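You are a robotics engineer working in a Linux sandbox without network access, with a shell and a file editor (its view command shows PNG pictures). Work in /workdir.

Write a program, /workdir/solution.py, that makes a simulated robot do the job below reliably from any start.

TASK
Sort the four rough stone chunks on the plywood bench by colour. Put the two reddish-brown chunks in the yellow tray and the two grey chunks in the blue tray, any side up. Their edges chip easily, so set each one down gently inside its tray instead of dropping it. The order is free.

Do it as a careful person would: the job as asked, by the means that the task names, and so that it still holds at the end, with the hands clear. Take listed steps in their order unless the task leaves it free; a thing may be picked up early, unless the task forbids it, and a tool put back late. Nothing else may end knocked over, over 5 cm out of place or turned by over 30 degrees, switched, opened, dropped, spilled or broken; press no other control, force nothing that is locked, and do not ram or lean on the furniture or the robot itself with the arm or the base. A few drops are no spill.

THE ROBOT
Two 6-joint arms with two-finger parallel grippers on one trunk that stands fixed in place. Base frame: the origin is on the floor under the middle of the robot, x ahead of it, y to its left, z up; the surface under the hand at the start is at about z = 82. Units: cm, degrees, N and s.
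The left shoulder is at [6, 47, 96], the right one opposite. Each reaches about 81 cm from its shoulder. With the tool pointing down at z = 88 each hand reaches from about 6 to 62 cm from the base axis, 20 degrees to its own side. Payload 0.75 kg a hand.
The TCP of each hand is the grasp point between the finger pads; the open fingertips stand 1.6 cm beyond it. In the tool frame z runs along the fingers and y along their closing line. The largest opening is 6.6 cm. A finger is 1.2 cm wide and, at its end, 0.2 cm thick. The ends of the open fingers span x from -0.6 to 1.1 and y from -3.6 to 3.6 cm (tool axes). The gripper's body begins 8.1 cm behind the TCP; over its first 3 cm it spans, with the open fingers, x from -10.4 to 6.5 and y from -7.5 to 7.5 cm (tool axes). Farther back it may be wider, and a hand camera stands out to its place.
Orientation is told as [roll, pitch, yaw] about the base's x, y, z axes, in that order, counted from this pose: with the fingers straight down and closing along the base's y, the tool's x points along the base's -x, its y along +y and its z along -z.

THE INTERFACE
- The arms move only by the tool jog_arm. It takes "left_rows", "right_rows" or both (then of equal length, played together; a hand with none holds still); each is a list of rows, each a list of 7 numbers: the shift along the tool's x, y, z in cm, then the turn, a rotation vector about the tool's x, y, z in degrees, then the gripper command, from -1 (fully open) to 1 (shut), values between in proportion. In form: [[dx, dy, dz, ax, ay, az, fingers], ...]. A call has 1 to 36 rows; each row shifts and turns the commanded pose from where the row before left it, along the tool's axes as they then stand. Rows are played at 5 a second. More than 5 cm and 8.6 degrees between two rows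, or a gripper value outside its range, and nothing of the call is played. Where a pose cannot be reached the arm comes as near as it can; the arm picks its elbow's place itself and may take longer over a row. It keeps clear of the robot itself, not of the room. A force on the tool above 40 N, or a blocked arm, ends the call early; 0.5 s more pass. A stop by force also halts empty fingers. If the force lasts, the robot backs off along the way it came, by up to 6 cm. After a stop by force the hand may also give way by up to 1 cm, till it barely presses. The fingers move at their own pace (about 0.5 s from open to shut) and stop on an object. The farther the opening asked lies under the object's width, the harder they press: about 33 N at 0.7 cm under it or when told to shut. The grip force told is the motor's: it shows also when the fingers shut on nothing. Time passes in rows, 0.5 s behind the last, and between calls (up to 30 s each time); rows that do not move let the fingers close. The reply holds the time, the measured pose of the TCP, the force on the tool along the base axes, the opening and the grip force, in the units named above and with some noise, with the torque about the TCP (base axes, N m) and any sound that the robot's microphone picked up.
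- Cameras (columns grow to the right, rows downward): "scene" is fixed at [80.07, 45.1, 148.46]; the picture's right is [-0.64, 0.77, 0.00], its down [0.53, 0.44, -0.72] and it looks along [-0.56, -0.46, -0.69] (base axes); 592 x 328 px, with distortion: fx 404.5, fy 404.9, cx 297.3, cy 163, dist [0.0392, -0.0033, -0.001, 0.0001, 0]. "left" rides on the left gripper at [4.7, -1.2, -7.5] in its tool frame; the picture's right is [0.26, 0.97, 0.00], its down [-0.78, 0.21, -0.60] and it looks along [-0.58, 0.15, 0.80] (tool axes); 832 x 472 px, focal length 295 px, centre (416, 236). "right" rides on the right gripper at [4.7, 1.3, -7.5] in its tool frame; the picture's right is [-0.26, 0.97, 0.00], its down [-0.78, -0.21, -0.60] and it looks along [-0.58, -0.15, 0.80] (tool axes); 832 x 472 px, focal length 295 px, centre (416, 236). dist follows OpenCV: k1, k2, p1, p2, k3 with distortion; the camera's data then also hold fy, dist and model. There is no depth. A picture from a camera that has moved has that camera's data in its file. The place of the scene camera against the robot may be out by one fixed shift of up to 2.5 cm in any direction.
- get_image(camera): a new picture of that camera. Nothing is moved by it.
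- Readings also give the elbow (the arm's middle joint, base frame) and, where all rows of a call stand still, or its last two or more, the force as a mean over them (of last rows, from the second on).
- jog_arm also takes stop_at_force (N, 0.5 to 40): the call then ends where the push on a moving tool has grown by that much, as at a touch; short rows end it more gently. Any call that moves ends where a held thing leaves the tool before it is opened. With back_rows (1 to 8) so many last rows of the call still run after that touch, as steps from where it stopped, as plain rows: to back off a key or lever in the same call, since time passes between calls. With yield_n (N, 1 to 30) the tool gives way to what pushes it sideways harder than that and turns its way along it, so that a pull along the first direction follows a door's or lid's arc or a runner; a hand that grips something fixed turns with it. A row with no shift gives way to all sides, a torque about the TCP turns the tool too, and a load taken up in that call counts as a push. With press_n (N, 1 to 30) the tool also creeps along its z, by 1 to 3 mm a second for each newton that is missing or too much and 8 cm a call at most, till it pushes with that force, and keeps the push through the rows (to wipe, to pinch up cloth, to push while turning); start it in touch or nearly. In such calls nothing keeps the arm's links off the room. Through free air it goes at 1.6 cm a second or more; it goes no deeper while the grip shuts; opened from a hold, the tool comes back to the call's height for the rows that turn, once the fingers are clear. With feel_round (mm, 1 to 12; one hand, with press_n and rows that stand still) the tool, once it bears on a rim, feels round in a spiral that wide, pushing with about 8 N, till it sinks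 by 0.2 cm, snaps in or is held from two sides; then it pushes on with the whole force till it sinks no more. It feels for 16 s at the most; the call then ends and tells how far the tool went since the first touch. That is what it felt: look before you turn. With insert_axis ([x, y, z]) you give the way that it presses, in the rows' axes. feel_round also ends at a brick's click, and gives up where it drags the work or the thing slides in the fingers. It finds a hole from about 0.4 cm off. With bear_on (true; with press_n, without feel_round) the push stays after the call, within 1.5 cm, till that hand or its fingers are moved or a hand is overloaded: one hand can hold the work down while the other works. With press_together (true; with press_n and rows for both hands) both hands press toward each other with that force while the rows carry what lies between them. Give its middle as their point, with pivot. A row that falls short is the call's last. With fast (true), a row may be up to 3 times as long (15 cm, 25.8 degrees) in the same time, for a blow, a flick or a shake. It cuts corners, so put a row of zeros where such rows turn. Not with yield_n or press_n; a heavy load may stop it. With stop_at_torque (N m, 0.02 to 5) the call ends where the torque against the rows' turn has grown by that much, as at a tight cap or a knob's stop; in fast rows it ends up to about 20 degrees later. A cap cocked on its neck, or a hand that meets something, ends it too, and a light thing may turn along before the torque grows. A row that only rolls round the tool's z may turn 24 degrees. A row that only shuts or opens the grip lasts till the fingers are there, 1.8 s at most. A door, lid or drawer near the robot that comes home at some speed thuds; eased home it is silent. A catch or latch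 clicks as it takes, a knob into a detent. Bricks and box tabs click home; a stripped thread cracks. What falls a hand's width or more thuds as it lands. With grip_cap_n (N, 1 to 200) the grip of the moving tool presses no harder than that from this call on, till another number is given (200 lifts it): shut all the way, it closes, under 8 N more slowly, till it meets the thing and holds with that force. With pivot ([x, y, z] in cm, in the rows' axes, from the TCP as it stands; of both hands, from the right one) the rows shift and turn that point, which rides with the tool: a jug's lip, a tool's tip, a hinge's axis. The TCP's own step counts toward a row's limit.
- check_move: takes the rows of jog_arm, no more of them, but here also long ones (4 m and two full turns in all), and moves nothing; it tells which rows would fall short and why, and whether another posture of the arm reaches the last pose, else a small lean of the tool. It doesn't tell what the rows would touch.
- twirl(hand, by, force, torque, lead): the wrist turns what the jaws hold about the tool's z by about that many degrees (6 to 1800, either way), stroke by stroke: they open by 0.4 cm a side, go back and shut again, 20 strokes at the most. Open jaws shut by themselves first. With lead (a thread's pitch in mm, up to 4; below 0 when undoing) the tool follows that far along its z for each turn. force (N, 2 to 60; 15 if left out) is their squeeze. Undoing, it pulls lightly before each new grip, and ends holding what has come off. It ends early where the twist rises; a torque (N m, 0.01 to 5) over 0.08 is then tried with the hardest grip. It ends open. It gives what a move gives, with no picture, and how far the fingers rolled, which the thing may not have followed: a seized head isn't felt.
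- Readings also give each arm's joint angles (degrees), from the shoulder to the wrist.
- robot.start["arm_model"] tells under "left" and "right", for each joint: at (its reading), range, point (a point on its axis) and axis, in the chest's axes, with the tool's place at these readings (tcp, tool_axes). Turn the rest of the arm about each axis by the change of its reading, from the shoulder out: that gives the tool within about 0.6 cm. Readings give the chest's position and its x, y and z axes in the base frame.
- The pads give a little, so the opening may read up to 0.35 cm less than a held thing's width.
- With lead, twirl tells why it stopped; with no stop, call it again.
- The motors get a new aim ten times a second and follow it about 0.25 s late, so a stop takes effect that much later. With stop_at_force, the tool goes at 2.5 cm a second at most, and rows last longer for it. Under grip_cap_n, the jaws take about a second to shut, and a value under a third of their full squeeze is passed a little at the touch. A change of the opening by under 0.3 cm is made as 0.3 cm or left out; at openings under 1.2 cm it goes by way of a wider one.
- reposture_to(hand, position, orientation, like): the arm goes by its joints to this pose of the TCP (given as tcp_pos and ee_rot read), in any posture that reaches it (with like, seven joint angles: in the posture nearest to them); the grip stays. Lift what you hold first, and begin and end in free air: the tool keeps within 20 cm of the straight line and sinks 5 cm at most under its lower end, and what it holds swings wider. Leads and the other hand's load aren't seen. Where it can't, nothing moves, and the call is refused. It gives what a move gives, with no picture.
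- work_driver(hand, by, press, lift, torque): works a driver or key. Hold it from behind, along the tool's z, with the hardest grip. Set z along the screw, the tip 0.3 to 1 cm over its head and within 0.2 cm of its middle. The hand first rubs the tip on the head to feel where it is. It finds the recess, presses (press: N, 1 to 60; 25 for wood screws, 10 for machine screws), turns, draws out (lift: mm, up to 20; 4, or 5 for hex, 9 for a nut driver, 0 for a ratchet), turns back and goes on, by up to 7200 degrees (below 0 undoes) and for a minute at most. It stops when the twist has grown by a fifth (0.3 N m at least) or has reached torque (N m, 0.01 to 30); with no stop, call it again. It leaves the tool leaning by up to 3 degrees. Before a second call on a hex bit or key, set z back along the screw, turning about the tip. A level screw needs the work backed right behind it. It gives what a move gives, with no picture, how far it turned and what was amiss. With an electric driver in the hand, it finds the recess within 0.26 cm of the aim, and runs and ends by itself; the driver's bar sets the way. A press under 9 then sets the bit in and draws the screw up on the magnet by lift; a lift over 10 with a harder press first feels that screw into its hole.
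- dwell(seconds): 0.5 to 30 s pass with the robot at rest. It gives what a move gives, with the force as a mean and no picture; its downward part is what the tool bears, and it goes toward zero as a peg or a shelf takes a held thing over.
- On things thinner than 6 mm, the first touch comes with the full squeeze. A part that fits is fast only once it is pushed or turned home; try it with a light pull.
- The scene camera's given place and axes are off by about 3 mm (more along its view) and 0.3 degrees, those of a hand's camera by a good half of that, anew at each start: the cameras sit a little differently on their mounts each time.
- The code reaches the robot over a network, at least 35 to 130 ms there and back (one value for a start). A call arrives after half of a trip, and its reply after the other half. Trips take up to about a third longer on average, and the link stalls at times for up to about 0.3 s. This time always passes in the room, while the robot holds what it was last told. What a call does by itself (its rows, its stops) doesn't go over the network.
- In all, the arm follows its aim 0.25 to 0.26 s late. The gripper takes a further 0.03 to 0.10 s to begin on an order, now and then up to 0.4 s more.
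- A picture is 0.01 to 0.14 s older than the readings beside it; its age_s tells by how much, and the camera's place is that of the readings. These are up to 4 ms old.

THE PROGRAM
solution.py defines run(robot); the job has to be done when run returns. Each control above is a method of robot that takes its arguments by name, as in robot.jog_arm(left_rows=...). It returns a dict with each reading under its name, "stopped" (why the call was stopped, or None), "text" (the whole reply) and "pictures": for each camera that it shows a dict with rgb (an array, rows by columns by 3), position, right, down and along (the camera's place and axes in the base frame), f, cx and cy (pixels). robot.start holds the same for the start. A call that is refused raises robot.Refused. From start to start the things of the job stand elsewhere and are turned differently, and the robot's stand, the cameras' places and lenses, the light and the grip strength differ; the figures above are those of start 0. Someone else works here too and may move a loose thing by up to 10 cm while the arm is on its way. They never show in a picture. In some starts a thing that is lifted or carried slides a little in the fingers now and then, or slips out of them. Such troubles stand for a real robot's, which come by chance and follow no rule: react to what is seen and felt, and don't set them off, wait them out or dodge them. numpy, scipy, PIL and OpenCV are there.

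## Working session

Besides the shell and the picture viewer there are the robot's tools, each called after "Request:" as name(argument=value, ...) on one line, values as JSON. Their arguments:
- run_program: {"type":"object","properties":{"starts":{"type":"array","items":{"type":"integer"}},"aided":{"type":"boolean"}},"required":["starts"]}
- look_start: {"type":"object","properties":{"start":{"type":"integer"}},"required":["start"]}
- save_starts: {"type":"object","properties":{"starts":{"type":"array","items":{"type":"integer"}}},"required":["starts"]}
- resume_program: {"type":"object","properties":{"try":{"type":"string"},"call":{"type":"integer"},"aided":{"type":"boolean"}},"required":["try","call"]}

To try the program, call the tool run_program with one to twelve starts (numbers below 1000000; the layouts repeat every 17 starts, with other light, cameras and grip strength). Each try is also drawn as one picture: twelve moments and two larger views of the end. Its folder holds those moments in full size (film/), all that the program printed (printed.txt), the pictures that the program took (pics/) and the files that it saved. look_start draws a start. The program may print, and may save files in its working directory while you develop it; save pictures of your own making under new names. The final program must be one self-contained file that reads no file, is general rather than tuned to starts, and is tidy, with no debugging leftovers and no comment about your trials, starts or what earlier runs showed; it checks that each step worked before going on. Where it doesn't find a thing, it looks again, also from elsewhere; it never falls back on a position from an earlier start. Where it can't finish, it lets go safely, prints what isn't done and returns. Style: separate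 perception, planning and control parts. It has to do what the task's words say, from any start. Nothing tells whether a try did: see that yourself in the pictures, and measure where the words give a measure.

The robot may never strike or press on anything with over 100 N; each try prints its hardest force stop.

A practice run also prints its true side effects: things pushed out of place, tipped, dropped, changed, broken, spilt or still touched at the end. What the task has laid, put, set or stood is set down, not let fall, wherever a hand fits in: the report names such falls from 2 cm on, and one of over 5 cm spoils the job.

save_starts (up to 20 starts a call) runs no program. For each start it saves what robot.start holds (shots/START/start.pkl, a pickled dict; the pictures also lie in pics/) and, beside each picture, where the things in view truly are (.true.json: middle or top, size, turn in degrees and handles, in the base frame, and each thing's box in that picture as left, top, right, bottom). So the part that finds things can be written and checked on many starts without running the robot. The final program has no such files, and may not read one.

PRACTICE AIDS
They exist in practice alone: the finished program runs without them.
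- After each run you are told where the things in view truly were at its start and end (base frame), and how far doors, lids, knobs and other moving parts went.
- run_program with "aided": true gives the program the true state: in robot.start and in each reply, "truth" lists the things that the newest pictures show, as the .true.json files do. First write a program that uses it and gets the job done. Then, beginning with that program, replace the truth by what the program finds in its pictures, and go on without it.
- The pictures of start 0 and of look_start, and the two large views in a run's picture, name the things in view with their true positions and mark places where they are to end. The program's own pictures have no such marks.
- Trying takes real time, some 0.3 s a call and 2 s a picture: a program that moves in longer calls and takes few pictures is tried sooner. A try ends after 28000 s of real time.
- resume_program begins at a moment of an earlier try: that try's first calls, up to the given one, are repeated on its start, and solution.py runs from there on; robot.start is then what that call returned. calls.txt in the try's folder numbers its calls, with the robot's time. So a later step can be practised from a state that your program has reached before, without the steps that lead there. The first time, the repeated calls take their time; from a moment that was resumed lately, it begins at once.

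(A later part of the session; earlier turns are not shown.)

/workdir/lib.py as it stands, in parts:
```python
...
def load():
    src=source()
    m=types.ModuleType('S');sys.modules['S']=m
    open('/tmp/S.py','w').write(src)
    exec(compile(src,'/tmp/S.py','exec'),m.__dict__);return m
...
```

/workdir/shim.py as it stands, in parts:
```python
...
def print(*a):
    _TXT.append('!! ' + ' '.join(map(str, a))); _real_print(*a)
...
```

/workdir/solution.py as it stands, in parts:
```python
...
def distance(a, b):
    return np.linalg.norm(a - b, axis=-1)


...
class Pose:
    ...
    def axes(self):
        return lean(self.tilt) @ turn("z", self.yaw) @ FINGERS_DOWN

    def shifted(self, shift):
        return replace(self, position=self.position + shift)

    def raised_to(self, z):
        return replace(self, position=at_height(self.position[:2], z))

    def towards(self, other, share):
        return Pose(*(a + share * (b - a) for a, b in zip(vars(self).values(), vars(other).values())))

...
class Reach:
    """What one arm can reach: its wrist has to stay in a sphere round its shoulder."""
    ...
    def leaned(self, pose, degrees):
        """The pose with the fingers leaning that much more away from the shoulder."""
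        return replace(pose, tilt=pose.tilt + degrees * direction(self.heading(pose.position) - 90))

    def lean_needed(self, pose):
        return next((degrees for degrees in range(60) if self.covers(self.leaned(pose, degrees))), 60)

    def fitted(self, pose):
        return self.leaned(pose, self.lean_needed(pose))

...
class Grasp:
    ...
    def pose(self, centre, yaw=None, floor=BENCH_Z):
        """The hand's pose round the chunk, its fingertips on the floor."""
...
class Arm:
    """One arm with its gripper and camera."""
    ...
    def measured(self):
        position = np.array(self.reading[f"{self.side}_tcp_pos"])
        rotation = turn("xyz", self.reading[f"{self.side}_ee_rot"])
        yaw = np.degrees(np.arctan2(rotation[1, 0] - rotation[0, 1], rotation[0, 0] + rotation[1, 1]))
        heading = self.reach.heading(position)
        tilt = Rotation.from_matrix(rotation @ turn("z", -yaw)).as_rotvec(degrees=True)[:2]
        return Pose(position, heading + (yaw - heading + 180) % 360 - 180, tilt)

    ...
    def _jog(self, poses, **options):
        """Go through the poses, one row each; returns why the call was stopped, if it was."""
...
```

View /workdir/runs/019_start1207/film.png

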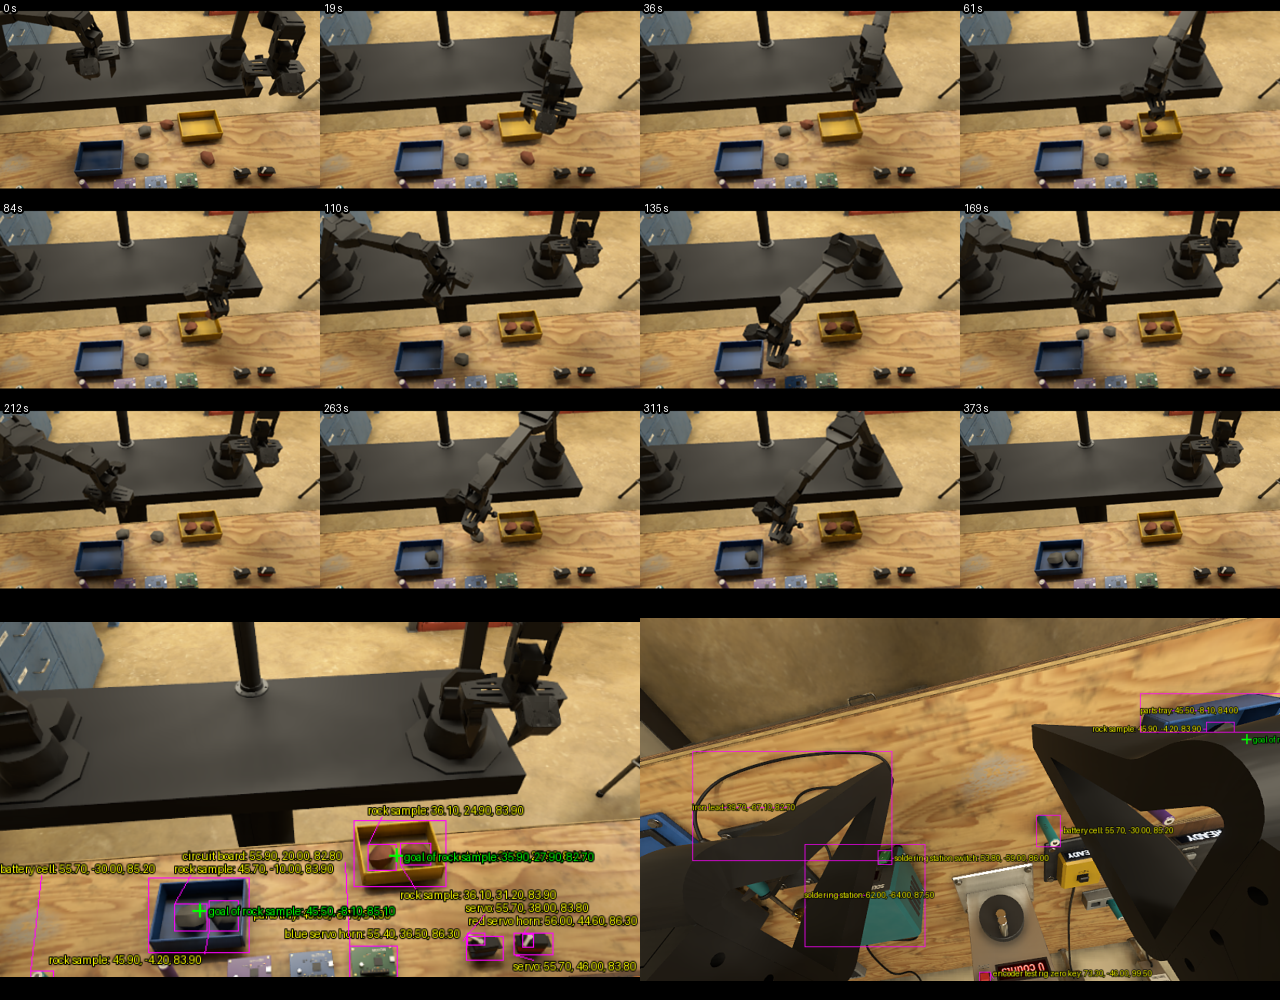

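```bash
cd /workdir && sed -n 146,215p runs/019_start1207/calls.txt | cut -c1-200; cat shim.py; cat mk.sh; cat tr.sh; ls runs/019_start1207/pics | tail -50 | grep png | tr '\n' ' '
```

```text
146 163.0 s jog_arm
147 167.2 s jog_arm
148 167.3 s get_image
149 168.8 s jog_arm
150 168.8 s get_image
151 170.3 s jog_arm
152 170.4 s get_image
153 171.6 s jog_arm
154 172.4 s jog_arm
155 173.3 s jog_arm
156 174.1 s jog_arm
157 174.9 s jog_arm
158 175.7 s jog_arm
159 176.5 s jog_arm
160 177.3 s jog_arm
161 178.1 s jog_arm
162 178.2 s get_image
163 179.9 s jog_arm
164 182.2 s jog_arm
165 183.5 s jog_arm
166 184.9 s jog_arm
167 186.1 s jog_arm
168 187.4 s jog_arm
169 188.4 s jog_arm
170 189.4 s jog_arm
171 190.2 s jog_arm
172 191.0 s jog_arm
173 191.9 s jog_arm
174 192.7 s jog_arm
175 193.5 s jog_arm
176 194.3 s jog_arm
177 195.1 s jog_arm
178 195.9 s jog_arm
179 196.7 s jog_arm
180 197.5 s jog_arm
181 198.3 s jog_arm
182 199.1 s jog_arm
183 199.9 s jog_arm
184 201.5 s jog_arm
185 203.3 s jog_arm
186 205.9 s jog_arm
187 206.0 s get_image
188 208.1 s jog_arm
189 208.1 s get_image
190 211.9 s jog_arm
191 212.0 s get_image
192 213.4 s jog_arm
193 213.5 s get_image
194 214.6 s jog_arm
195 215.4 s jog_arm
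196 216.2 s jog_arm
197 217.0 s jog_arm
198 217.8 s jog_arm
199 218.6 s jog_arm
200 219.3 s jog_arm
201 220.3 s jog_arm
202 221.1 s jog_arm
203 221.9 s jog_arm
204 222.0 s get_image
205 223.8 s jog_arm
206 225.8 s jog_arm
207 229.1 s jog_arm
208 229.2 s get_image
209 230.6 s jog_arm
210 230.7 s get_image
211 232.6 s jog_arm
212 232.7 s get_image
213 235.1 s jog_arm
214 236.0 s jog_arm
215 236.8 s jog_arm


# ---------------------------------------------------------------- development shim
import pickle as _pk, time as _tm, traceback as _tb
np.set_printoptions(precision=2, suppress=True, linewidth=200)
_LOG, _TXT, _AIM = [], [], [0]
_jog0 = Arm._jog
def _jog1(self, poses, **k):
    _AIM[0] = poses[-1].position
    return _jog0(self, poses, **k)
Arm._jog = _jog1
_real_run, _real_print = run, print
def print(*a):
    _TXT.append('!! ' + ' '.join(map(str, a))); _real_print(*a)
def _t(*a): _TXT.append(' '.join(map(str, a)))
class _Spy:
    def __init__(s, r): s.r = r; s.start = r.start; s.Refused = r.Refused; s.n = 0; s.truth = r.start.get('truth')
    def __getattr__(s, name):
        def f(**k):
            r = getattr(s.r, name)(**k); s.n += 1
            _LOG.append((s.n, name, k, {a: ({c: {x: y for x, y in p.items() if x != 'rgb'} for c, p in b.items()} if a == 'pictures' else b) for a, b in r.items()}))
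            if name == 'jog_arm':
                h = 'left' if 'left_rows' in k else 'right'
                _t(f"  {s.n} t{r['time_s']} {h[0]} n{len(k[h+'_rows'])}", r[h+'_tcp_pos'], r[h+'_ee_rot'], 'lag', np.array(r[h+'_tcp_pos']) - _AIM[0], 'F', r[h+'_ft_force'], 'gap', r[h+'_finger_gap'], r[h+'_gripper_force'], (r['stopped'] or '')[:150], *[f'{a}={b}' for a, b in r.items() if 'sound' in a])
            else: _t(f'  {s.n} pic', k.get('camera'))
            return r
        return f
def _short(x):
    if isinstance(x, Chunk): return f'<{x.colour} {x.centre} w{int(x.whole)} t{int(x.in_tray)} s{x.score:.2f} a{polygon_area(x.shape):.0f}>'
    if isinstance(x, Tray): return f'<{x.colour} {x.centre} {x.yaw % 180:.0f}>'
    if isinstance(x, TrayFit): return f'{_short(x.tray)} skew {x.skew} doubt {x.doubt:.2f}'
    if isinstance(x, Grasp): return f'<grasp yaw {x.yaw:.0f} p {x.pitch} r {x.roll} w {x.width:.2f} o {x.opening:.2f}>'
    if isinstance(x, Pose): return f'<{x.position} {x.yaw:.0f} {x.tilt}>'
    if isinstance(x, (list, tuple)): return '[' + ', '.join(map(_short, x)) + ']'
    if isinstance(x, float): return f'{x:.2f}'
    if isinstance(x, (View, Camera, Arm, Sorter, Reach)): return '.'
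    return str(x)
def _wrap(owner, name, args=False):
    f = owner[name] if isinstance(owner, dict) else getattr(owner, name)
    def g(*a, **k):
        if args: _t('>>', name, _short(a[1:]))
        t = _tm.process_time(); r = f(*a, **k); t = _tm.process_time() - t
        if not args or r is not None: _t('    ', name, '->', _short(r), f'({t:.1f}s)' if t > .5 else '')
        return r
    if isinstance(owner, dict): owner[name] = g
    else: setattr(owner, name, g)
for _n in ('fit_tray', 'triangulate', 'plan_grasp', 'plan_set_down', 'plan_stopover'): _wrap(globals(), _n)
_wrap(View, 'chunks')
for _n in ('survey', 'scan', 'inspect_tray', 'move_chunk', 'put_in_tray', 'put_on_bench'): _wrap(Sorter, _n, True)
_wrap(Arm, 'feel_down', True)
def run(robot):
    try: _real_run(_Spy(robot))
    except Exception: print(_tb.format_exc())
    finally:
        open('trace.txt', 'w').write('\n'.join(_TXT) + '\n')
        _pk.dump(({k: v for k, v in robot.start.items()}, _LOG), open('log.pkl', 'wb'))
#!/bin/bash
cd /workdir; cat src/p*.py > solution.py; [ "$1" = final ] || cat shim.py >> solution.py; python -c "import solution" && wc -l solution.py
#!/bin/bash
# compact trace: tr.sh dir [from] [to]  (drops single-row steps and long tails)
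grep -v " n1 " runs/$1/trace.txt | grep -v "chunks -> \[\]" | sed -e 's/ lag \[[^]]*\]//' -e 's/ F \[[^]]*\]//' -e 's/  */ /g' | cut -c1-${W:-190} | sed -n "${2:-1},${3:-9999}p"
240_right.png 242_right.png 257_right.png 262_right.png 265_left.png 267_left.png 269_left.png 272_left.png 282_left.png 288_left.png 290_left.png 292_left.png 294_left.png 304_left.png 329_left.png 332_right.png 334_right.png 337_right.png 346_right.png 350_right.png 352_right.png 354_right.png 371_right.png 375_right.png 379_left.png 
```

```bash
cd /workdir && python3 -c "
from PIL import Image
import json
n=['172_right','175_right','177_right','188_right','215_right','217_right']
im=Image.new('RGB',(832*2,472*3))
for i,k in enumerate(n):
    im.paste(Image.open(f'runs/019_start1207/pics/{k}.png'),((i%2)*832,(i//2)*472))
    print(k,json.load(open(f'runs/019_start1207/pics/{k}.json'))['position'])
im.resize((1248,1062)).save('v_1207.png')"
```

```text
172_right [29.01, -1.02, 105.14]
175_right [31.7, -0.07, 103.18]
177_right [32.46, 1.82, 95.7]
188_right [31.81, 4.02, 90.01]
215_right [44.14, -16.58, 105.83]
217_right [30.72, -8.41, 104.4]
```

View /workdir/v_1207.png

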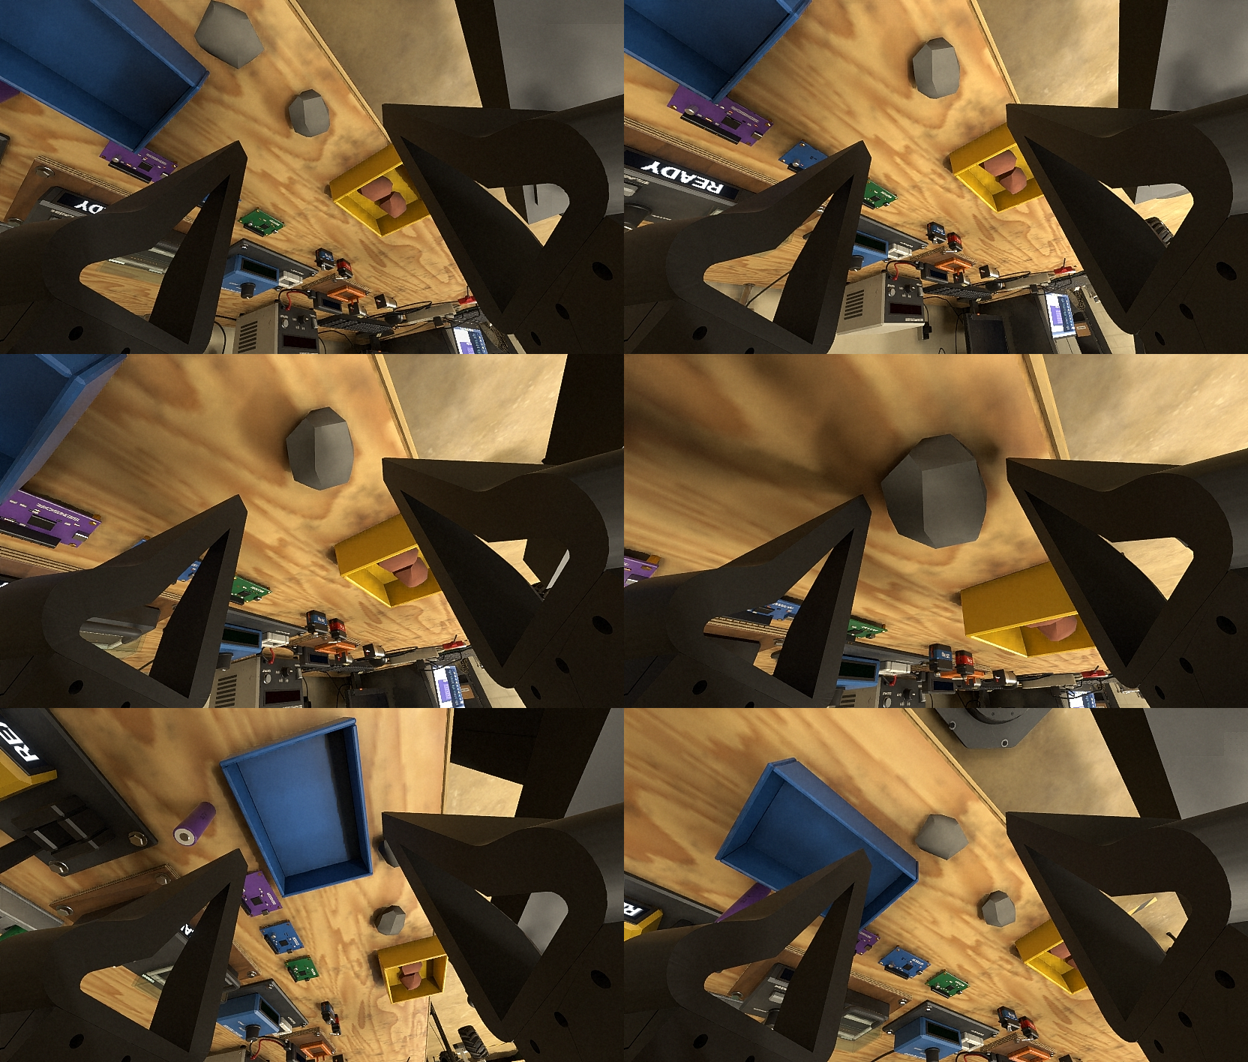

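```bash
cd /workdir && ./mk.sh && cat runs/019_start1207/pics/188_right.json
```

```text
1279 solution.py
{"position": [31.81, 4.02, 90.01], "right": [-0.7893, 0.614, -0.0016], "down": [0.3821, 0.4932, 0.7815], "along": [0.4806, 0.6162, -0.6239], "f": 294.9, "cx": 416.0, "cy": 236.0, "age_s": 0.04}
```

Request:
run_program(starts=[1207])

```text
start 1207: the program ran to its end; ended at 278 s after 252 calls; force stops 0; side effects: none; picture: runs/020_start1207/film.png
truly, at the start (base frame, cm): rock sample middle [33.5, 15.9, 83.5], turned 84.0 degrees; parts tray middle [35.7, 28.1, 84.0], turned -89.0 degrees; rock sample middle [35.6, 7.5, 83.5], turned -73.0 degrees; parts tray middle [45.8, -8.1, 84.0], turned -92.0 degrees; rock sample middle [48.8, 28.3, 83.5], turned -149.0 degrees; rock sample middle [47.2, 5.9, 83.5], turned 68.0 degrees; red servo horn middle [56.0, 44.6, 86.3], turned to 50.0 degrees (shut -80.0, open 80.0); blue servo horn middle [55.4, 36.5, 86.3], turned to -40.0 degrees (shut -80.0, open 80.0); servo middle [55.7, 38.0, 83.8], turned -86.0 degrees; servo middle [55.7, 46.0, 83.8], turned -96.0 degrees; battery cell middle [55.7, -12.0, 85.2], turned -70.0 degrees; circuit board middle [55.9, 20.0, 82.8], turned -92.0 degrees; servo tester dial middle [70.0, 29.0, 88.2], turned to 0.0 degrees (shut 0.0, open 120.0); circuit board middle [55.9, 0.0, 82.8], turned -89.0 degrees; circuit board middle [55.9, 10.0, 82.8], turned -90.0 degrees; battery cell middle [55.7, -30.0, 85.2], turned -70.0 degrees
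truly, at the end (base frame, cm): rock sample middle [35.0, 24.4, 83.9], turned 90.0 degrees; parts tray middle [34.3, 28.0, 84.0], turned -86.0 degrees; rock sample middle [46.3, -3.1, 83.9], turned -91.0 degrees; parts tray middle [46.2, -7.6, 84.0], turned -91.0 degrees; rock sample middle [34.1, 31.0, 83.9], turned 88.0 degrees; rock sample middle [46.3, -9.2, 83.9], turned 88.0 degrees; blue servo horn middle [55.4, 36.5, 86.3], turned to -40.0 degrees (shut -80.0, open 80.0); red servo horn middle [56.0, 44.6, 86.3], turned to 50.0 degrees (shut -80.0, open 80.0); servo middle [55.7, 46.0, 83.8], turned -96.0 degrees; servo middle [55.7, 38.0, 83.8], turned -86.0 degrees; battery cell middle [55.7, -30.0, 85.2], turned -70.0 degrees; soldering station switch middle [53.8, -59.0, 86.0], turned to -0.0 degrees (shut 0.0, open 24.0); iron lead middle [39.7, -67.1, 82.7]; circuit board middle [55.9, 20.0, 82.8], turned -92.0 degrees; soldering station middle [62.0, -64.0, 87.5], turned -90.0 degrees; encoder test rig zero key middle [73.3, -46.0, 99.5], slid to -0.0 (shut 0.0, open 0.3)
truly, parts that move: red servo horn turns from -80 (shut) to 80 (open) degrees: 50 at the start, 50 to 50 on the way, 50 at the end; blue servo horn turns from -80 (shut) to 80 (open) degrees: -40 at the start, -40 to -40 on the way, -40 at the end; servo tester dial turns from 0 (shut) to 120 (open) degrees: 0 at the start, 0 to 0 on the way, 0 at the end; cell tester contact arm turns from 0 (shut) to 110 (open) degrees: 110 at the start, 110 to 110 on the way, 110 at the end; board programmer flash key slides from 0 (shut) to 3 (open) mm: -0 at the start, -0 to -0 on the way, -0 at the end; cell tester test key slides from 0 (shut) to 3 (open) mm: -0 at the start, -0 to -0 on the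 way, -0 at the end; board programmer firmware dial turns from 0 (shut) to 120 (open) degrees: 0 at the start, 0 to 0 on the way, 0 at the end; board programmer safety lid turns from 0 (shut) to 100 (open) degrees: -0 at the start, -0 to -0 on the way, -0 at the end
the chunk slipped out of the fingers
no chunk lies where one was expected
Done: 2 of 2 red chunks are known to lie in the yellow tray.
Done: 2 of 2 grey chunks are known to lie in the blue tray.
```

```bash
cd /workdir && cat > probe.py <<'E'
def run(robot):
    print(robot.start["text"][:1500])
    robot.get_image(camera="scene")
    robot.get_image(camera="right")
E
cp probe.py solution.py
```

```text
(no output)
```

Request:
resume_program(try="019_start1207", call=164)

```text
start 1207: the program ran to its end; ended at 182 s after 2 calls; force stops 1, the hardest at 40 N; side effects: rock is still touched; picture: runs/021_start1207/film.png
truly, at the start (base frame, cm): rock sample middle [33.5, 15.9, 83.5], turned 84.0 degrees; parts tray middle [35.7, 28.1, 84.0], turned -89.0 degrees; rock sample middle [35.6, 7.5, 83.5], turned -73.0 degrees; parts tray middle [45.8, -8.1, 84.0], turned -92.0 degrees; rock sample middle [48.8, 28.3, 83.5], turned -149.0 degrees; rock sample middle [47.2, 5.9, 83.5], turned 68.0 degrees; red servo horn middle [56.0, 44.6, 86.3], turned to 50.0 degrees (shut -80.0, open 80.0); blue servo horn middle [55.4, 36.5, 86.3], turned to -40.0 degrees (shut -80.0, open 80.0); servo middle [55.7, 38.0, 83.8], turned -86.0 degrees; servo middle [55.7, 46.0, 83.8], turned -96.0 degrees; battery cell middle [55.7, -12.0, 85.2], turned -70.0 degrees; circuit board middle [55.9, 20.0, 82.8], turned -92.0 degrees; servo tester dial middle [70.0, 29.0, 88.2], turned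 to 0.0 degrees (shut 0.0, open 120.0); circuit board middle [55.9, 0.0, 82.8], turned -89.0 degrees; circuit board middle [55.9, 10.0, 82.8], turned -90.0 degrees; battery cell middle [55.7, -30.0, 85.2], turned -70.0 degrees
truly, at the end (base frame, cm): rock sample middle [36.1, 31.2, 83.9], turned 87.0 degrees; parts tray middle [35.9, 27.9, 84.0], turned -89.0 degrees; rock sample middle [36.4, -0.8, 83.5], turned -73.0 degrees; parts tray middle [45.8, -8.1, 84.0], turned -92.0 degrees; rock sample middle [36.1, 24.9, 83.9], turned 132.0 degrees; rock sample middle [36.0, 9.2, 90.9], turned 68.0 degrees; circuit board middle [55.9, 10.0, 82.8], turned -90.0 degrees; circuit board middle [55.9, 0.0, 82.8], turned -89.0 degrees; circuit board middle [55.9, 20.0, 82.8], turned -92.0 degrees; battery cell middle [55.7, -12.0, 85.2], turned -70.0 degrees; blue servo horn middle [55.4, 36.5, 86.3], turned to -40.0 degrees (shut -80.0, open 80.0); red servo horn middle [56.0, 44.6, 86.3], turned to 50.0 degrees (shut -80.0, open 80.0); servo middle [55.7, 46.0, 83.8], turned -96.0 degrees; servo middle [55.7, 38.0, 83.8], turned -86.0 degrees; board programmer safety lid middle [71.3, 9.8, 87.6], turned to -0.0 degrees (shut 0.0, open 100.0); board programmer firmware dial middle [74.2, -0.6, 87.2], turned to 0.0 degrees (shut 0.0, open 120.0)
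truly, parts that move: red servo horn turns from -80 (shut) to 80 (open) degrees: 50 at the start, 50 to 50 on the way, 50 at the end; blue servo horn turns from -80 (shut) to 80 (open) degrees: -40 at the start, -40 to -40 on the way, -40 at the end; servo tester dial turns from 0 (shut) to 120 (open) degrees: 0 at the start, 0 to 0 on the way, 0 at the end; cell tester contact arm turns from 0 (shut) to 110 (open) degrees: 110 at the start, 110 to 110 on the way, 110 at the end; board programmer flash key slides from 0 (shut) to 3 (open) mm: -0 at the start, -0 to -0 on the way, -0 at the end; cell tester test key slides from 0 (shut) to 3 (open) mm: -0 at the start, -0 to -0 on the way, -0 at the end; board programmer firmware dial turns from 0 (shut) to 120 (open) degrees: 0 at the start, 0 to 0 on the way, 0 at the end; board programmer safety lid turns from 0 (shut) to 100 (open) degrees: -0 at the start, -0 to -0 on the way, -0 at the end
time_s: 182.2
left_tcp_pos: [30.14, 42.24, 106.08]
left_ee_rot: [0.2, 0.2, -0.6]
left_ft_force: [-3.3, 0.8, -1.9]
left_torque: [-0.04, -0.14, -0.02]
left_finger_gap: 6.55
left_gripper_force: 0.0
left_joint angles: [11.2, -21.2, 0.0, 111.3, -0.1, 90.2, 10.6]
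left_elbow: [0.81, 48.0, 126.09]
right_tcp_pos: [35.79, 9.22, 91.22]
right_ee_rot: [-4.5, -18.0, 67.8]
right_ft_force: [-10.3, -20.7, -5.7]
right_torque: [0.35, -0.24, -0.01]
right_finger_gap: 4.17
right_gripper_force: 25.3
right_joint angles: [63.0, 52.4, 0.0, 36.6, -3.1, 72.9, -3.7]
right_elbow: [18.4, -22.6, 109.59]
right joints allow a turn about the tool's z of: [170.0, -170.0]
chest position: [0.01, 0.0, 95.99]
chest axes: [[1.0, 0.0, 0.0], [0.0, 1.0, 0.0], [0.0, 0.0, 1.0]]
stops so far: 1, the hardest at 40 N
stopped in row 6 (right hand): the force on the tool passed its limit at 40 N (the readings are from after the stop); the commanded pose is now the measured one
```

Request:
resume_program(try="019_start1207", call=165)

```text
start 1207: the program ran to its end; ended at 184 s after 2 calls; force stops 2, the hardest at 40 N; side effects: rock is still touched; picture: runs/022_start1207/film.png
truly, at the start (base frame, cm): rock sample middle [33.5, 15.9, 83.5], turned 84.0 degrees; parts tray middle [35.7, 28.1, 84.0], turned -89.0 degrees; rock sample middle [35.6, 7.5, 83.5], turned -73.0 degrees; parts tray middle [45.8, -8.1, 84.0], turned -92.0 degrees; rock sample middle [48.8, 28.3, 83.5], turned -149.0 degrees; rock sample middle [47.2, 5.9, 83.5], turned 68.0 degrees; red servo horn middle [56.0, 44.6, 86.3], turned to 50.0 degrees (shut -80.0, open 80.0); blue servo horn middle [55.4, 36.5, 86.3], turned to -40.0 degrees (shut -80.0, open 80.0); servo middle [55.7, 38.0, 83.8], turned -86.0 degrees; servo middle [55.7, 46.0, 83.8], turned -96.0 degrees; battery cell middle [55.7, -12.0, 85.2], turned -70.0 degrees; circuit board middle [55.9, 20.0, 82.8], turned -92.0 degrees; servo tester dial middle [70.0, 29.0, 88.2], turned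 to 0.0 degrees (shut 0.0, open 120.0); circuit board middle [55.9, 0.0, 82.8], turned -89.0 degrees; circuit board middle [55.9, 10.0, 82.8], turned -90.0 degrees; battery cell middle [55.7, -30.0, 85.2], turned -70.0 degrees
truly, at the end (base frame, cm): rock sample middle [36.1, 31.2, 83.9], turned 87.0 degrees; parts tray middle [35.9, 27.9, 84.0], turned -89.0 degrees; rock sample middle [36.4, -0.8, 83.5], turned -73.0 degrees; parts tray middle [45.8, -8.1, 84.0], turned -92.0 degrees; rock sample middle [36.1, 24.9, 83.9], turned 132.0 degrees; rock sample middle [35.9, 9.0, 90.8], turned 66.0 degrees; circuit board middle [55.9, 10.0, 82.8], turned -90.0 degrees; circuit board middle [55.9, 0.0, 82.8], turned -89.0 degrees; circuit board middle [55.9, 20.0, 82.8], turned -92.0 degrees; battery cell middle [55.7, -12.0, 85.2], turned -70.0 degrees; blue servo horn middle [55.4, 36.5, 86.3], turned to -40.0 degrees (shut -80.0, open 80.0); red servo horn middle [56.0, 44.6, 86.3], turned to 50.0 degrees (shut -80.0, open 80.0); servo middle [55.7, 46.0, 83.8], turned -96.0 degrees; servo middle [55.7, 38.0, 83.8], turned -86.0 degrees; board programmer flash key middle [69.2, -2.5, 86.5], slid to -0.0 (shut 0.0, open 0.3); board programmer safety lid middle [71.3, 9.8, 87.6], turned to -0.0 degrees (shut 0.0, open 100.0)
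truly, parts that move: red servo horn turns from -80 (shut) to 80 (open) degrees: 50 at the start, 50 to 50 on the way, 50 at the end; blue servo horn turns from -80 (shut) to 80 (open) degrees: -40 at the start, -40 to -40 on the way, -40 at the end; servo tester dial turns from 0 (shut) to 120 (open) degrees: 0 at the start, 0 to 0 on the way, 0 at the end; board programmer flash key slides from 0 (shut) to 3 (open) mm: -0 at the start, -0 to -0 on the way, -0 at the end; board programmer safety lid turns from 0 (shut) to 100 (open) degrees: -0 at the start, -0 to -0 on the way, -0 at the end
time_s: 183.6
left_tcp_pos: [30.15, 42.23, 106.08]
left_ee_rot: [0.2, 0.2, -0.6]
left_ft_force: [-3.3, 0.8, -1.7]
left_torque: [-0.04, -0.13, -0.02]
left_finger_gap: 6.55
left_gripper_force: 0.0
left_joint angles: [11.2, -21.2, 0.0, 111.3, -0.1, 90.2, 10.6]
left_elbow: [0.81, 48.0, 126.09]
right_tcp_pos: [35.71, 9.1, 91.38]
right_ee_rot: [-4.5, -18.1, 67.7]
right_ft_force: [-2.4, -4.9, -0.9]
right_torque: [0.11, -0.11, -0.03]
right_finger_gap: 4.21
right_gripper_force: 26.1
right_joint angles: [63.0, 51.6, 0.0, 37.8, -3.1, 72.3, -3.5]
right_elbow: [18.3, -22.8, 109.99]
right joints allow a turn about the tool's z of: [170.0, -170.0]
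chest position: [0.01, 0.0, 95.99]
chest axes: [[1.0, 0.0, 0.0], [0.0, 1.0, 0.0], [0.0, 0.0, 1.0]]
stops so far: 2, the hardest at 40 N
stopped in row 3 (right hand): the force on the tool passed its limit at 40 N (the readings are from after the stop); the commanded pose is now the measured one
```

```bash
cd /workdir && cp final_v1.py solution.py; ls runs/021_start1207/pics runs/021_start1207/film; python3 -c "
from PIL import Image
import glob
s=sorted(glob.glob('runs/021_start1207/pics/*scene.png'))[-1]; r=sorted(glob.glob('runs/021_start1207/pics/*right.png'))[-1]
im=Image.new('RGB',(1184,656+472))
im.paste(Image.open(s).resize((1184,656),Image.LANCZOS),(0,0)); im.paste(Image.open(r),(0,656)); im.save('v_1207b.png')"
```

```text
runs/021_start1207/film:
00_0s.png
01_19s.png
02_30s.png
03_49s.png
04_61s.png
05_78s.png
06_89s.png
07_110s.png
08_128s.png
09_150s.png
10_169s.png
11_182s.png

runs/021_start1207/pics:
192_scene.json
192_scene.png
193_right.json
193_right.png
```

View /workdir/v_1207b.png

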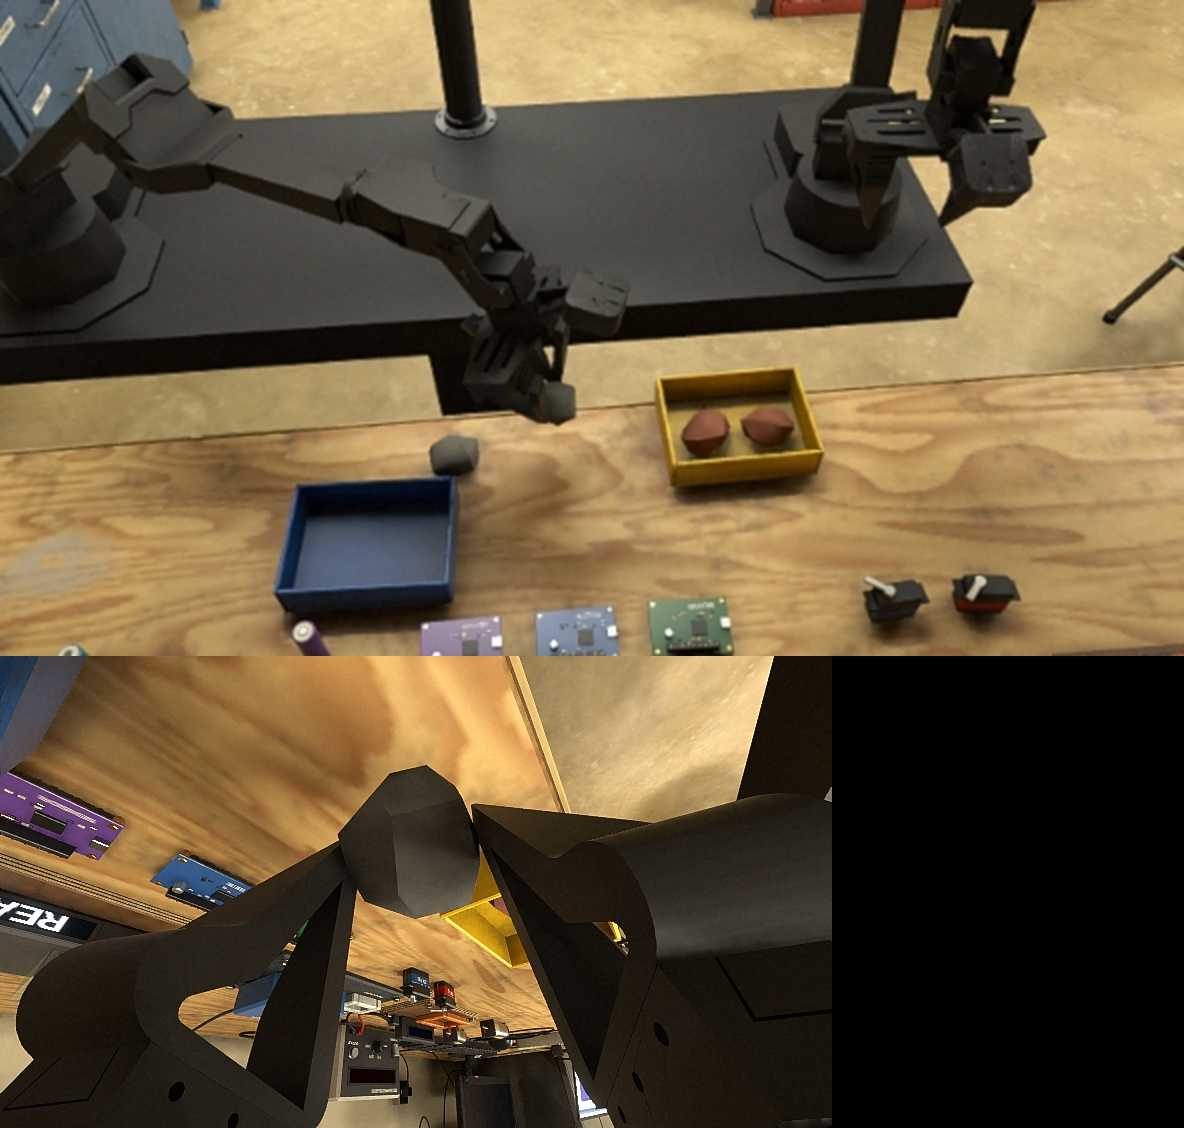

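```bash
cd /workdir && cat > t_force.py <<'E'
import pickle, glob, numpy as np
rows=[]
for f in sorted(glob.glob('runs/*/log.pkl')):
    try: st,log=pickle.load(open(f,'rb'))
    except Exception as e: continue
    for n,name,k,r in log:
        if name!='jog_arm': continue
        for h in ('left','right'):
            if h+'_rows' in k and r[h+'_tcp_pos'][2]>88.5:
                F=np.array(r[h+'_ft_force']); q=r[h+'_joint angles']
                rows.append((q[3],np.linalg.norm(F),r[h+'_tcp_pos'][2],len(k[h+'_rows']),bool(r['stopped']), f))
a=np.array([x[:5] for x in rows],float)
print(len(a), len(set(x[5] for x in rows)))
for lo in range(10,80,4):
    m=(a[:,0]>=lo)&(a[:,0]<lo+4)
    if m.sum(): print(lo,m.sum(),np.round(np.percentile(a[m,1],[50,90,99,100]),1),int(a[m,4].sum()))
st,log=pickle.load(open('runs/020_start1207/log.pkl','rb'))
print(st['arm_model']['right'])
E
python3 t_force.py
```

```text
2459 30
18 1 [3.7 3.7 3.7 3.7] 0
22 14 [32.7 33.6 33.8 33.8] 0
26 47 [33.7 34.8 35.1 35.2] 2
30 28 [19.  34.9 36.5 37. ] 7
34 137 [20.5 33.9 36.5 39.9] 7
38 160 [19.3 32.9 35.5 36.5] 2
42 109 [27.6 32.8 34.8 35.2] 0
46 58 [21.4 31.7 32.4 32.5] 1
50 37 [16.5 27.4 29.3 29.7] 3
54 40 [21.2 27.3 28.4 28.5] 0
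58 34 [16.1 26.1 26.9 27.1] 0
62 47 [16.4 25.9 26.7 26.7] 0
66 83 [10.1 21.8 25.  25.3] 3
70 132 [20.4 22.3 23.8 25.2] 0
74 113 [10.4 21.8 23.9 24.8] 5
78 78 [10.3 20.9 22.1 22.2] 0
{'at': [61.6, 24.45, 0.0, 56.55, -0.09, 99.67, 61.64], 'range': [[-175.0, 175.0], [-104.0, 70.0], [0.0, 0.0], [2.0, 178.0], [-175.0, 175.0], [-105.0, 126.0], [-175.0, 175.0]], 'point': [[6.0, -47.0, -4.8], [6.0, -47.0, 0.0], [6.0, -47.0, 0.0], [14.49, -31.31, 24.84], [23.88, -13.93, 27.97], [28.58, -5.25, 29.54], [28.54, -5.36, 19.07]], 'axis': [[0.0, 0.0, 1.0], [-0.8796, 0.4757, 0.0], [0.0, 0.0, 0.0], [-0.8796, 0.4757, 0.0], [0.4698, 0.8688, 0.1565], [-0.8795, 0.4759, -0.0016], [-0.0042, -0.0109, -0.9999]], 'slides': [False, False, False, False, False, False, False], 'tcp': [28.51, -5.46, 9.57], 'tool_axes': [[-1.0, 0.0019, 0.0033], [0.0018, 0.9999, -0.011], [-0.0034, -0.011, -0.9999]]}
```

```bash
cd /workdir && cat > t_force2.py <<'E'
import pickle, glob, numpy as np, collections
np.set_printoptions(precision=1,suppress=True,linewidth=200)
rows=[]
for f in sorted(glob.glob('runs/*/log.pkl')):
    st,log=pickle.load(open(f,'rb'))
    prev=st
    for n,name,k,r in log:
        if name!='jog_arm': continue
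        for h in ('left','right'):
            if h+'_rows' in k:
                F=np.array(r[h+'_ft_force']); q=np.array(r[h+'_joint angles']); dq=q-np.array(prev[h+'_joint angles'])
                if r['stopped'] and 'force' in r['stopped']: print(f,n,h,r[h+'_tcp_pos'],q[3],F,r['stopped'][:80])
                if r[h+'_tcp_pos'][2]>86: rows.append((f.split('/')[1],h,q[3],dq[1],dq[3],np.linalg.norm(F),r[h+'_tcp_pos'][2],r[h+'_gripper_force'],len(k[h+'_rows'])))
        prev=r
print('by direction, elbow<46')
for s in (-1,1):
  for e in (-1,1):
    v=[x[5] for x in rows if x[2]<46 and x[3]*s>0.5 and x[4]*e>0.5]
    if v: print('shoulder',s,'elbow',e,len(v),np.percentile(v,[10,50,90,100]))
by=collections.defaultdict(list)
for x in rows: by[x[0],x[1]].append(x)
for k,v in by.items():
    out=[]
    for lo,hi in ((20,40),(40,50),(50,64),(64,80)):
        w=[x[5] for x in v if lo<=x[2]<hi]; out.append(max(w) if w else 0)
    if out[0] or out[1]: print(k,np.array(out), min(x[2] for x in v))
E
python3 t_force2.py
```

```text
Traceback (most recent call last):
  File "/workdir/t_force2.py", line 5, in <module>
    st,log=pickle.load(open(f,'rb'))
    ^^^^^^
ValueError: too many values to unpack (expected 2)
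```

```bash
cd /workdir && sed -i "s/^    st,log=pickle.load(open(f,'rb'))/    d=pickle.load(open(f,'rb'))\n    if len(d)!=2: continue\n    st,log=d/" t_force2.py && python3 t_force2.py
```

```text
runs/008_start1/log.pkl 17 right [37.38, 2.45, 89.49] 35.8 [-15.7 -26.3  -5.4] stopped in row 3 (right hand): the force on the tool changed by as much as was a
runs/008_start1/log.pkl 18 right [37.34, 2.4, 89.5] 35.7 [-13.  -22.4  -5.3] stopped in row 2 (right hand): the force on the tool changed by as much as was a
runs/008_start1/log.pkl 35 left [46.26, 11.38, 87.67] 59.4 [-13.   10.8  -4.8] stopped in row 4 (left hand): the force on the tool changed by as much as was as
runs/008_start1/log.pkl 36 left [46.24, 11.48, 87.64] 59.5 [-14.1  11.7  -4.4] stopped in row 4 (left hand): the force on the tool changed by as much as was as
runs/008_start1/log.pkl 49 right [46.49, 0.18, 86.59] 36.8 [-13.7 -16.1  -4.5] stopped in row 6 (right hand): the force on the tool changed by as much as was a
runs/008_start1/log.pkl 50 right [46.6, 0.31, 86.65] 36.8 [10.2 13.2  2. ] stopped in row 4 (right hand): the force on the tool changed by as much as was a
runs/008_start1/log.pkl 59 right [37.03, 2.61, 83.52] 42.6 [-1.4 -2.1 -0.6] stopped in row 20 (right hand): the force on the tool changed by as much as was 
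runs/008_start1/log.pkl 70 right [49.61, -23.68, 90.42] 76.3 [-6.  -3.2 -5.3] stopped in row 4 (right hand): the force on the tool changed by as much as was a
runs/008_start1/log.pkl 71 right [49.66, -23.68, 90.45] 76.2 [-7.9 -4.1 -3.8] stopped in row 4 (right hand): the force on the tool changed by as much as was a
runs/008_start1/log.pkl 80 right [49.5, -23.69, 90.74] 75.9 [-9.2 -5.8 -5.7] stopped in row 3 (right hand): the force on the tool changed by as much as was a
runs/008_start1/log.pkl 81 right [49.48, -23.7, 90.66] 76.1 [-10.3  -6.2  -4.2] stopped in row 4 (right hand): the force on the tool changed by as much as was a
runs/008_start1/log.pkl 86 right [37.18, 2.73, 92.24] 34.2 [-18.2 -30.1  -8.2] stopped in row 3 (right hand): the force on the tool changed by as much as was a
runs/008_start1/log.pkl 87 right [37.14, 2.68, 92.21] 34.1 [-14.8 -24.4  -7.2] stopped in row 1 (right hand): the force on the tool changed by as much as was a
runs/008_start1/log.pkl 92 right [38.81, 2.79, 91.72] 31.7 [-19.3 -28.2  -6.4] stopped in row 3 (right hand): the force on the tool changed by as much as was a
runs/008_start1/log.pkl 93 right [38.81, 2.73, 91.93] 31.3 [-17.3 -25.4  -7.9] stopped in row 2 (right hand): the force on the tool changed by as much as was a
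runs/008_start1/log.pkl 98 right [40.47, 2.94, 91.7] 31.6 [-15.9 -24.6  -7.5] stopped in row 2 (right hand): the force on the tool changed by as much as was a
runs/008_start1/log.pkl 99 right [40.5, 2.91, 91.53] 29.6 [-14.2 -19.7  -5.4] stopped in row 4 (right hand): the force on the tool changed by as much as was a
runs/008_start1/log.pkl 104 right [42.17, 2.95, 90.3] 30.1 [-15.2 -20.7  -6. ] stopped in row 3 (right hand): the force on the tool changed by as much as was a
runs/008_start1/log.pkl 105 right [42.21, 2.96, 90.93] 28.7 [-17.  -22.5  -4.9] stopped in row 3 (right hand): the force on the tool changed by as much as was a
runs/008_start1/log.pkl 118 left [36.97, 6.45, 83.89] 73.7 [-5.2  6.  -2.2] stopped in row 17 (left hand): the force on the tool changed by as much as was a
runs/008_start1/log.pkl 129 left [42.2, 21.89, 90.91] 89.7 [-5.6  4.4 -5.7] stopped in row 3 (left hand): the force on the tool changed by as much as was as
runs/008_start1/log.pkl 130 left [42.16, 21.88, 90.71] 89.9 [-12.    7.9  -4.9] stopped in row 4 (left hand): the force on the tool changed by as much as was as
runs/008_start1/log.pkl 139 left [42.12, 21.65, 90.38] 90.2 [-8.   5.3 -7. ] stopped in row 4 (left hand): the force on the tool changed by as much as was as
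runs/008_start1/log.pkl 140 left [42.07, 21.65, 90.25] 90.4 [-12.1   7.4  -5.4] stopped in row 4 (left hand): the force on the tool changed by as much as was as
runs/008_start1/log.pkl 145 left [36.67, 6.41, 91.2] 66.9 [-7.6 12.1 -4.8] stopped in row 3 (left hand): the force on the tool changed by as much as was as
runs/008_start1/log.pkl 146 left [36.65, 6.33, 91.11] 67.0 [-10.9  16.2  -5.4] stopped in row 4 (left hand): the force on the tool changed by as much as was as
runs/008_start1/log.pkl 151 left [38.74, 3.41, 91.64] 50.2 [-16.1  22.   -5.8] stopped in row 3 (left hand): the force on the tool changed by as much as was as
runs/008_start1/log.pkl 152 left [38.71, 3.44, 91.68] 50.2 [-14.2  20.3  -6.7] stopped in row 3 (left hand): the force on the tool changed by as much as was as
runs/008_start1/log.pkl 157 left [40.84, 0.23, 90.7] 34.0 [-3.4  3.5 -2.4] stopped in row 3 (left hand): the force on the tool changed by as much as was as
runs/008_start1/log.pkl 158 left [40.84, 0.21, 91.19] 32.9 [  7.7 -11.2   6.1] stopped in row 2 (left hand): the force on the tool changed by as much as was as
runs/008_start1/log.pkl 163 left [42.86, -2.7, 91.09] 33.2 [ 2.8 -3.9  1.7] stopped in row 1 (left hand): the force on the tool changed by as much as was as
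runs/008_start1/log.pkl 164 left [42.83, -2.73, 91.29] 32.2 [ 10.7 -14.7   4.4] stopped in row 1 (left hand): the force on the tool changed by as much as was as
runs/008_start1/log.pkl 180 right [41.32, 3.39, 87.62] 38.5 [-2.3 -5.7 -2.3] stopped in row 3 (right hand): the force on the tool changed by as much as was a
runs/008_start1/log.pkl 181 right [41.22, 3.29, 87.17] 39.3 [ 1.7  0.8 -1.4] stopped in row 2 (right hand): the force on the tool changed by as much as was a
runs/008_start1/log.pkl 182 right [41.24, 3.33, 87.09] 39.4 [11.2 17.2  2.6] stopped in row 2 (right hand): the force on the tool changed by as much as was a
by direction, elbow<46
shoulder -1 elbow -1 58 [ 8.7 10.  20.6 36.6]
shoulder -1 elbow 1 20 [ 8.5 20.1 34.9 39.9]
shoulder 1 elbow -1 263 [16.9 31.3 34.3 37. ]
shoulder 1 elbow 1 36 [ 5.9  8.4 28.4 35.7]
('008_start1', 'left') [37.  32.4 27.9 25.3] 24.8
('008_start1', 'right') [36.1 38.2  0.  22.8] 19.7
('009_start1', 'left') [ 0.  30.5 28.6 23.2] 48.0
('009_start1', 'right') [34.3 37.8  0.  22.3] 36.1
('010_start0', 'left') [28.1 31.3  0.  26.5] 36.5
('010_start0', 'right') [35.4 34.6 29.7 23.8] 36.2
('010_start2', 'left') [ 0.  27.6 14.7 21.9] 44.9
('010_start2', 'right') [34.3 31.2 26.2 19.7] 35.7
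('010_start5', 'left') [33.4 31.2  0.   8.2] 35.9
('010_start5', 'right') [29.5 30.9 27.4 17.8] 37.1
('010_start6', 'left') [31.7 30.9 27.6 24.8] 35.0
('010_start6', 'right') [36.6 30.2 25.3 21.1] 35.4
('011_start10', 'left') [28.7 33.  28.5  0. ] 37.8
('011_start10', 'right') [34.3 31.3 27.2 24. ] 38.5
('011_start12', 'left') [31.4 29.4 24.6 24.8] 36.3
('011_start12', 'right') [30.6 28.5  5.6 23.6] 36.1
('011_start16', 'left') [32.5 31.9 26.9  0. ] 37.5
('011_start16', 'right') [32.5 33.2 16.5 22.4] 36.9
('011_start3', 'left') [10.2 31.1 26.2 23.1] 39.5
('011_start3', 'right') [24.4 33.  27.  21.8] 35.5
('011_start6', 'left') [32.9 30.8 18.9 26.7] 35.2
('011_start6', 'right') [30.7 28.5  0.  21.2] 35.7
('011_start9', 'left') [ 0.  31.8 23.8 23.7] 47.3
('011_start9', 'right') [10.9 34.1  0.  24.9] 35.3
('012_start1', 'left') [ 0.  32.8  0.   0. ] 41.4
('012_start48', 'left') [16.  29.5  0.   0. ] 36.5
('012_start49', 'left') [ 0.  32.4  0.   0. ] 43.0
('012_start62', 'left') [30.3 29.1  0.   0. ] 39.4
('012_start66', 'left') [27.4 33.6  0.   0. ] 36.8
('012_start68', 'left') [33.4 17.3 22.9 21.8] 36.6
('013_start21', 'left') [ 0.  29.8 26.5 17.9] 43.6
('013_start21', 'right') [ 0.  31.7 23.2 21.7] 42.4
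('013_start24', 'right') [36.5 32.5  0.   0. ] 37.8
('013_start25', 'left') [31.4  7.3 25.3 18.3] 35.7
('013_start25', 'right') [30.8 34.4 23.9 16.8] 35.4
('013_start28', 'left') [32.5 28.5  0.  21.1] 36.3
('013_start28', 'right') [11.2 34.8 26.9 26.3] 38.7
('013_start30', 'left') [33.6 30.2  9.8 25.8] 38.5
('013_start30', 'right') [32.8 31.9 24.2  0. ] 35.8
('013_start31', 'right') [28.9 34.6 28.5 21.1] 35.1
('013_start32', 'left') [16.  21.  26.5 21.3] 38.0
('013_start32', 'right') [33.1 31.3 25.4  0. ] 35.6
('014_start38', 'left') [20.5 28.5 30.9 19.8] 35.7
('014_start38', 'right') [39.9 33.4 26.2 23.4] 36.8
('014_start43', 'left') [ 0.  30.4 21.3 24.6] 48.4
('014_start43', 'right') [35.7 33.9 27.4 25.3] 35.8
('014_start45', 'left') [28.7 26.2  0.  19.9] 36.0
('014_start45', 'right') [35.3 35.2 28.3 23.4] 36.0
('014_start51', 'left') [33.8 31.3  0.  26.6] 35.0
('014_start51', 'right') [34.5 32.7 26.2 25.2] 35.4
('020_start1207', 'left') [32.3 20.  25.5 26. ] 34.2
('020_start1207', 'right') [35.  33.4 27.1 23.5] 36.1
```

```bash
cd /workdir && cat > probe_body.py <<'E'


def run(robot):
    import numpy as np
    np.set_printoptions(precision=1, suppress=True, linewidth=200)
    st = robot.start
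    print([k for k in st.keys()])
    a = Arm.__new__(Arm); b = Arm.__new__(Arm)
    for x, s in ((a, "right"), (b, "left")):
        x.robot, x.side, x.reading = robot, s, st
        x.reach = Reach.__new__(Reach)
        x.reach.shoulder = np.array([6, 47 if s == "left" else -47, 96.0]); x.reach.radius = RADIUS; x.reach.hand_length = HL
        x.aim = x.measured; x.opening = 0.0
    a.partner, b.partner = b, a
    def show(tag, stopped=None):
        r = a.reading; F = np.array(r["right_ft_force"])
        w = a.measured.position - HL * a.measured.axes[:, 2]
        print(tag, np.array(r["right_tcp_pos"]), np.array(r["right_joint angles"]), F, round(float(np.linalg.norm(F)), 1), round(float(distance(w, a.reach.shoulder) - RADIUS), 1), "STOP " + stopped[:20] if stopped else "")
    def go(pose, step):
        start = a.aim
        turning = abs(pose.yaw - start.yaw) + distance(pose.tilt, start.tilt)
        count = int(max(distance(pose.position, start.position) / step, turning / 8)) + 1
        return a._jog([start.towards(pose, k / count) for k in range(1, count + 1)] + [pose])
    show("start")
    low = a.measured.shifted(np.array([0, 0, 1.5]))
    top = a.aim.raised_to(93.5)
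    print("lean needed", a.reach.lean_needed(top), a.reach.lean_needed(low))
    for step, extra in [(2, 0), (2, 0), (1, 0), (0.5, 0), (2, -2), (2, -4), (2, 2), (2, 4), (2, 8), (1, 4), (1, 8), (3, 0), (2, 0)]:
        s = go(a.reach.leaned(a.reach.fitted(low.raised_to(93.5)), extra), step)
        show(f"up step {step} extra {extra}", s)
        s = go(low, 2)
        show("   down", s)
E
python3 - <<'E'
import pickle,numpy as np,importlib.util,sys
sys.path.insert(0,'/workdir')
import final_v1 as S
st,log=pickle.load(open('/workdir/runs/020_start1207/log.pkl','rb'))
R=S.Reach(st['arm_model']['right'],np.array(st['chest position']))
print(R.radius,R.hand_length)
open('/workdir/solution.py','w').write(open('/workdir/final_v1.py').read()+f"\nRADIUS={R.radius}\nHL={R.hand_length}\n"+open('/workdir/probe_body.py').read())
E
```

```text
59.178071969498134 19.97122680257775
```

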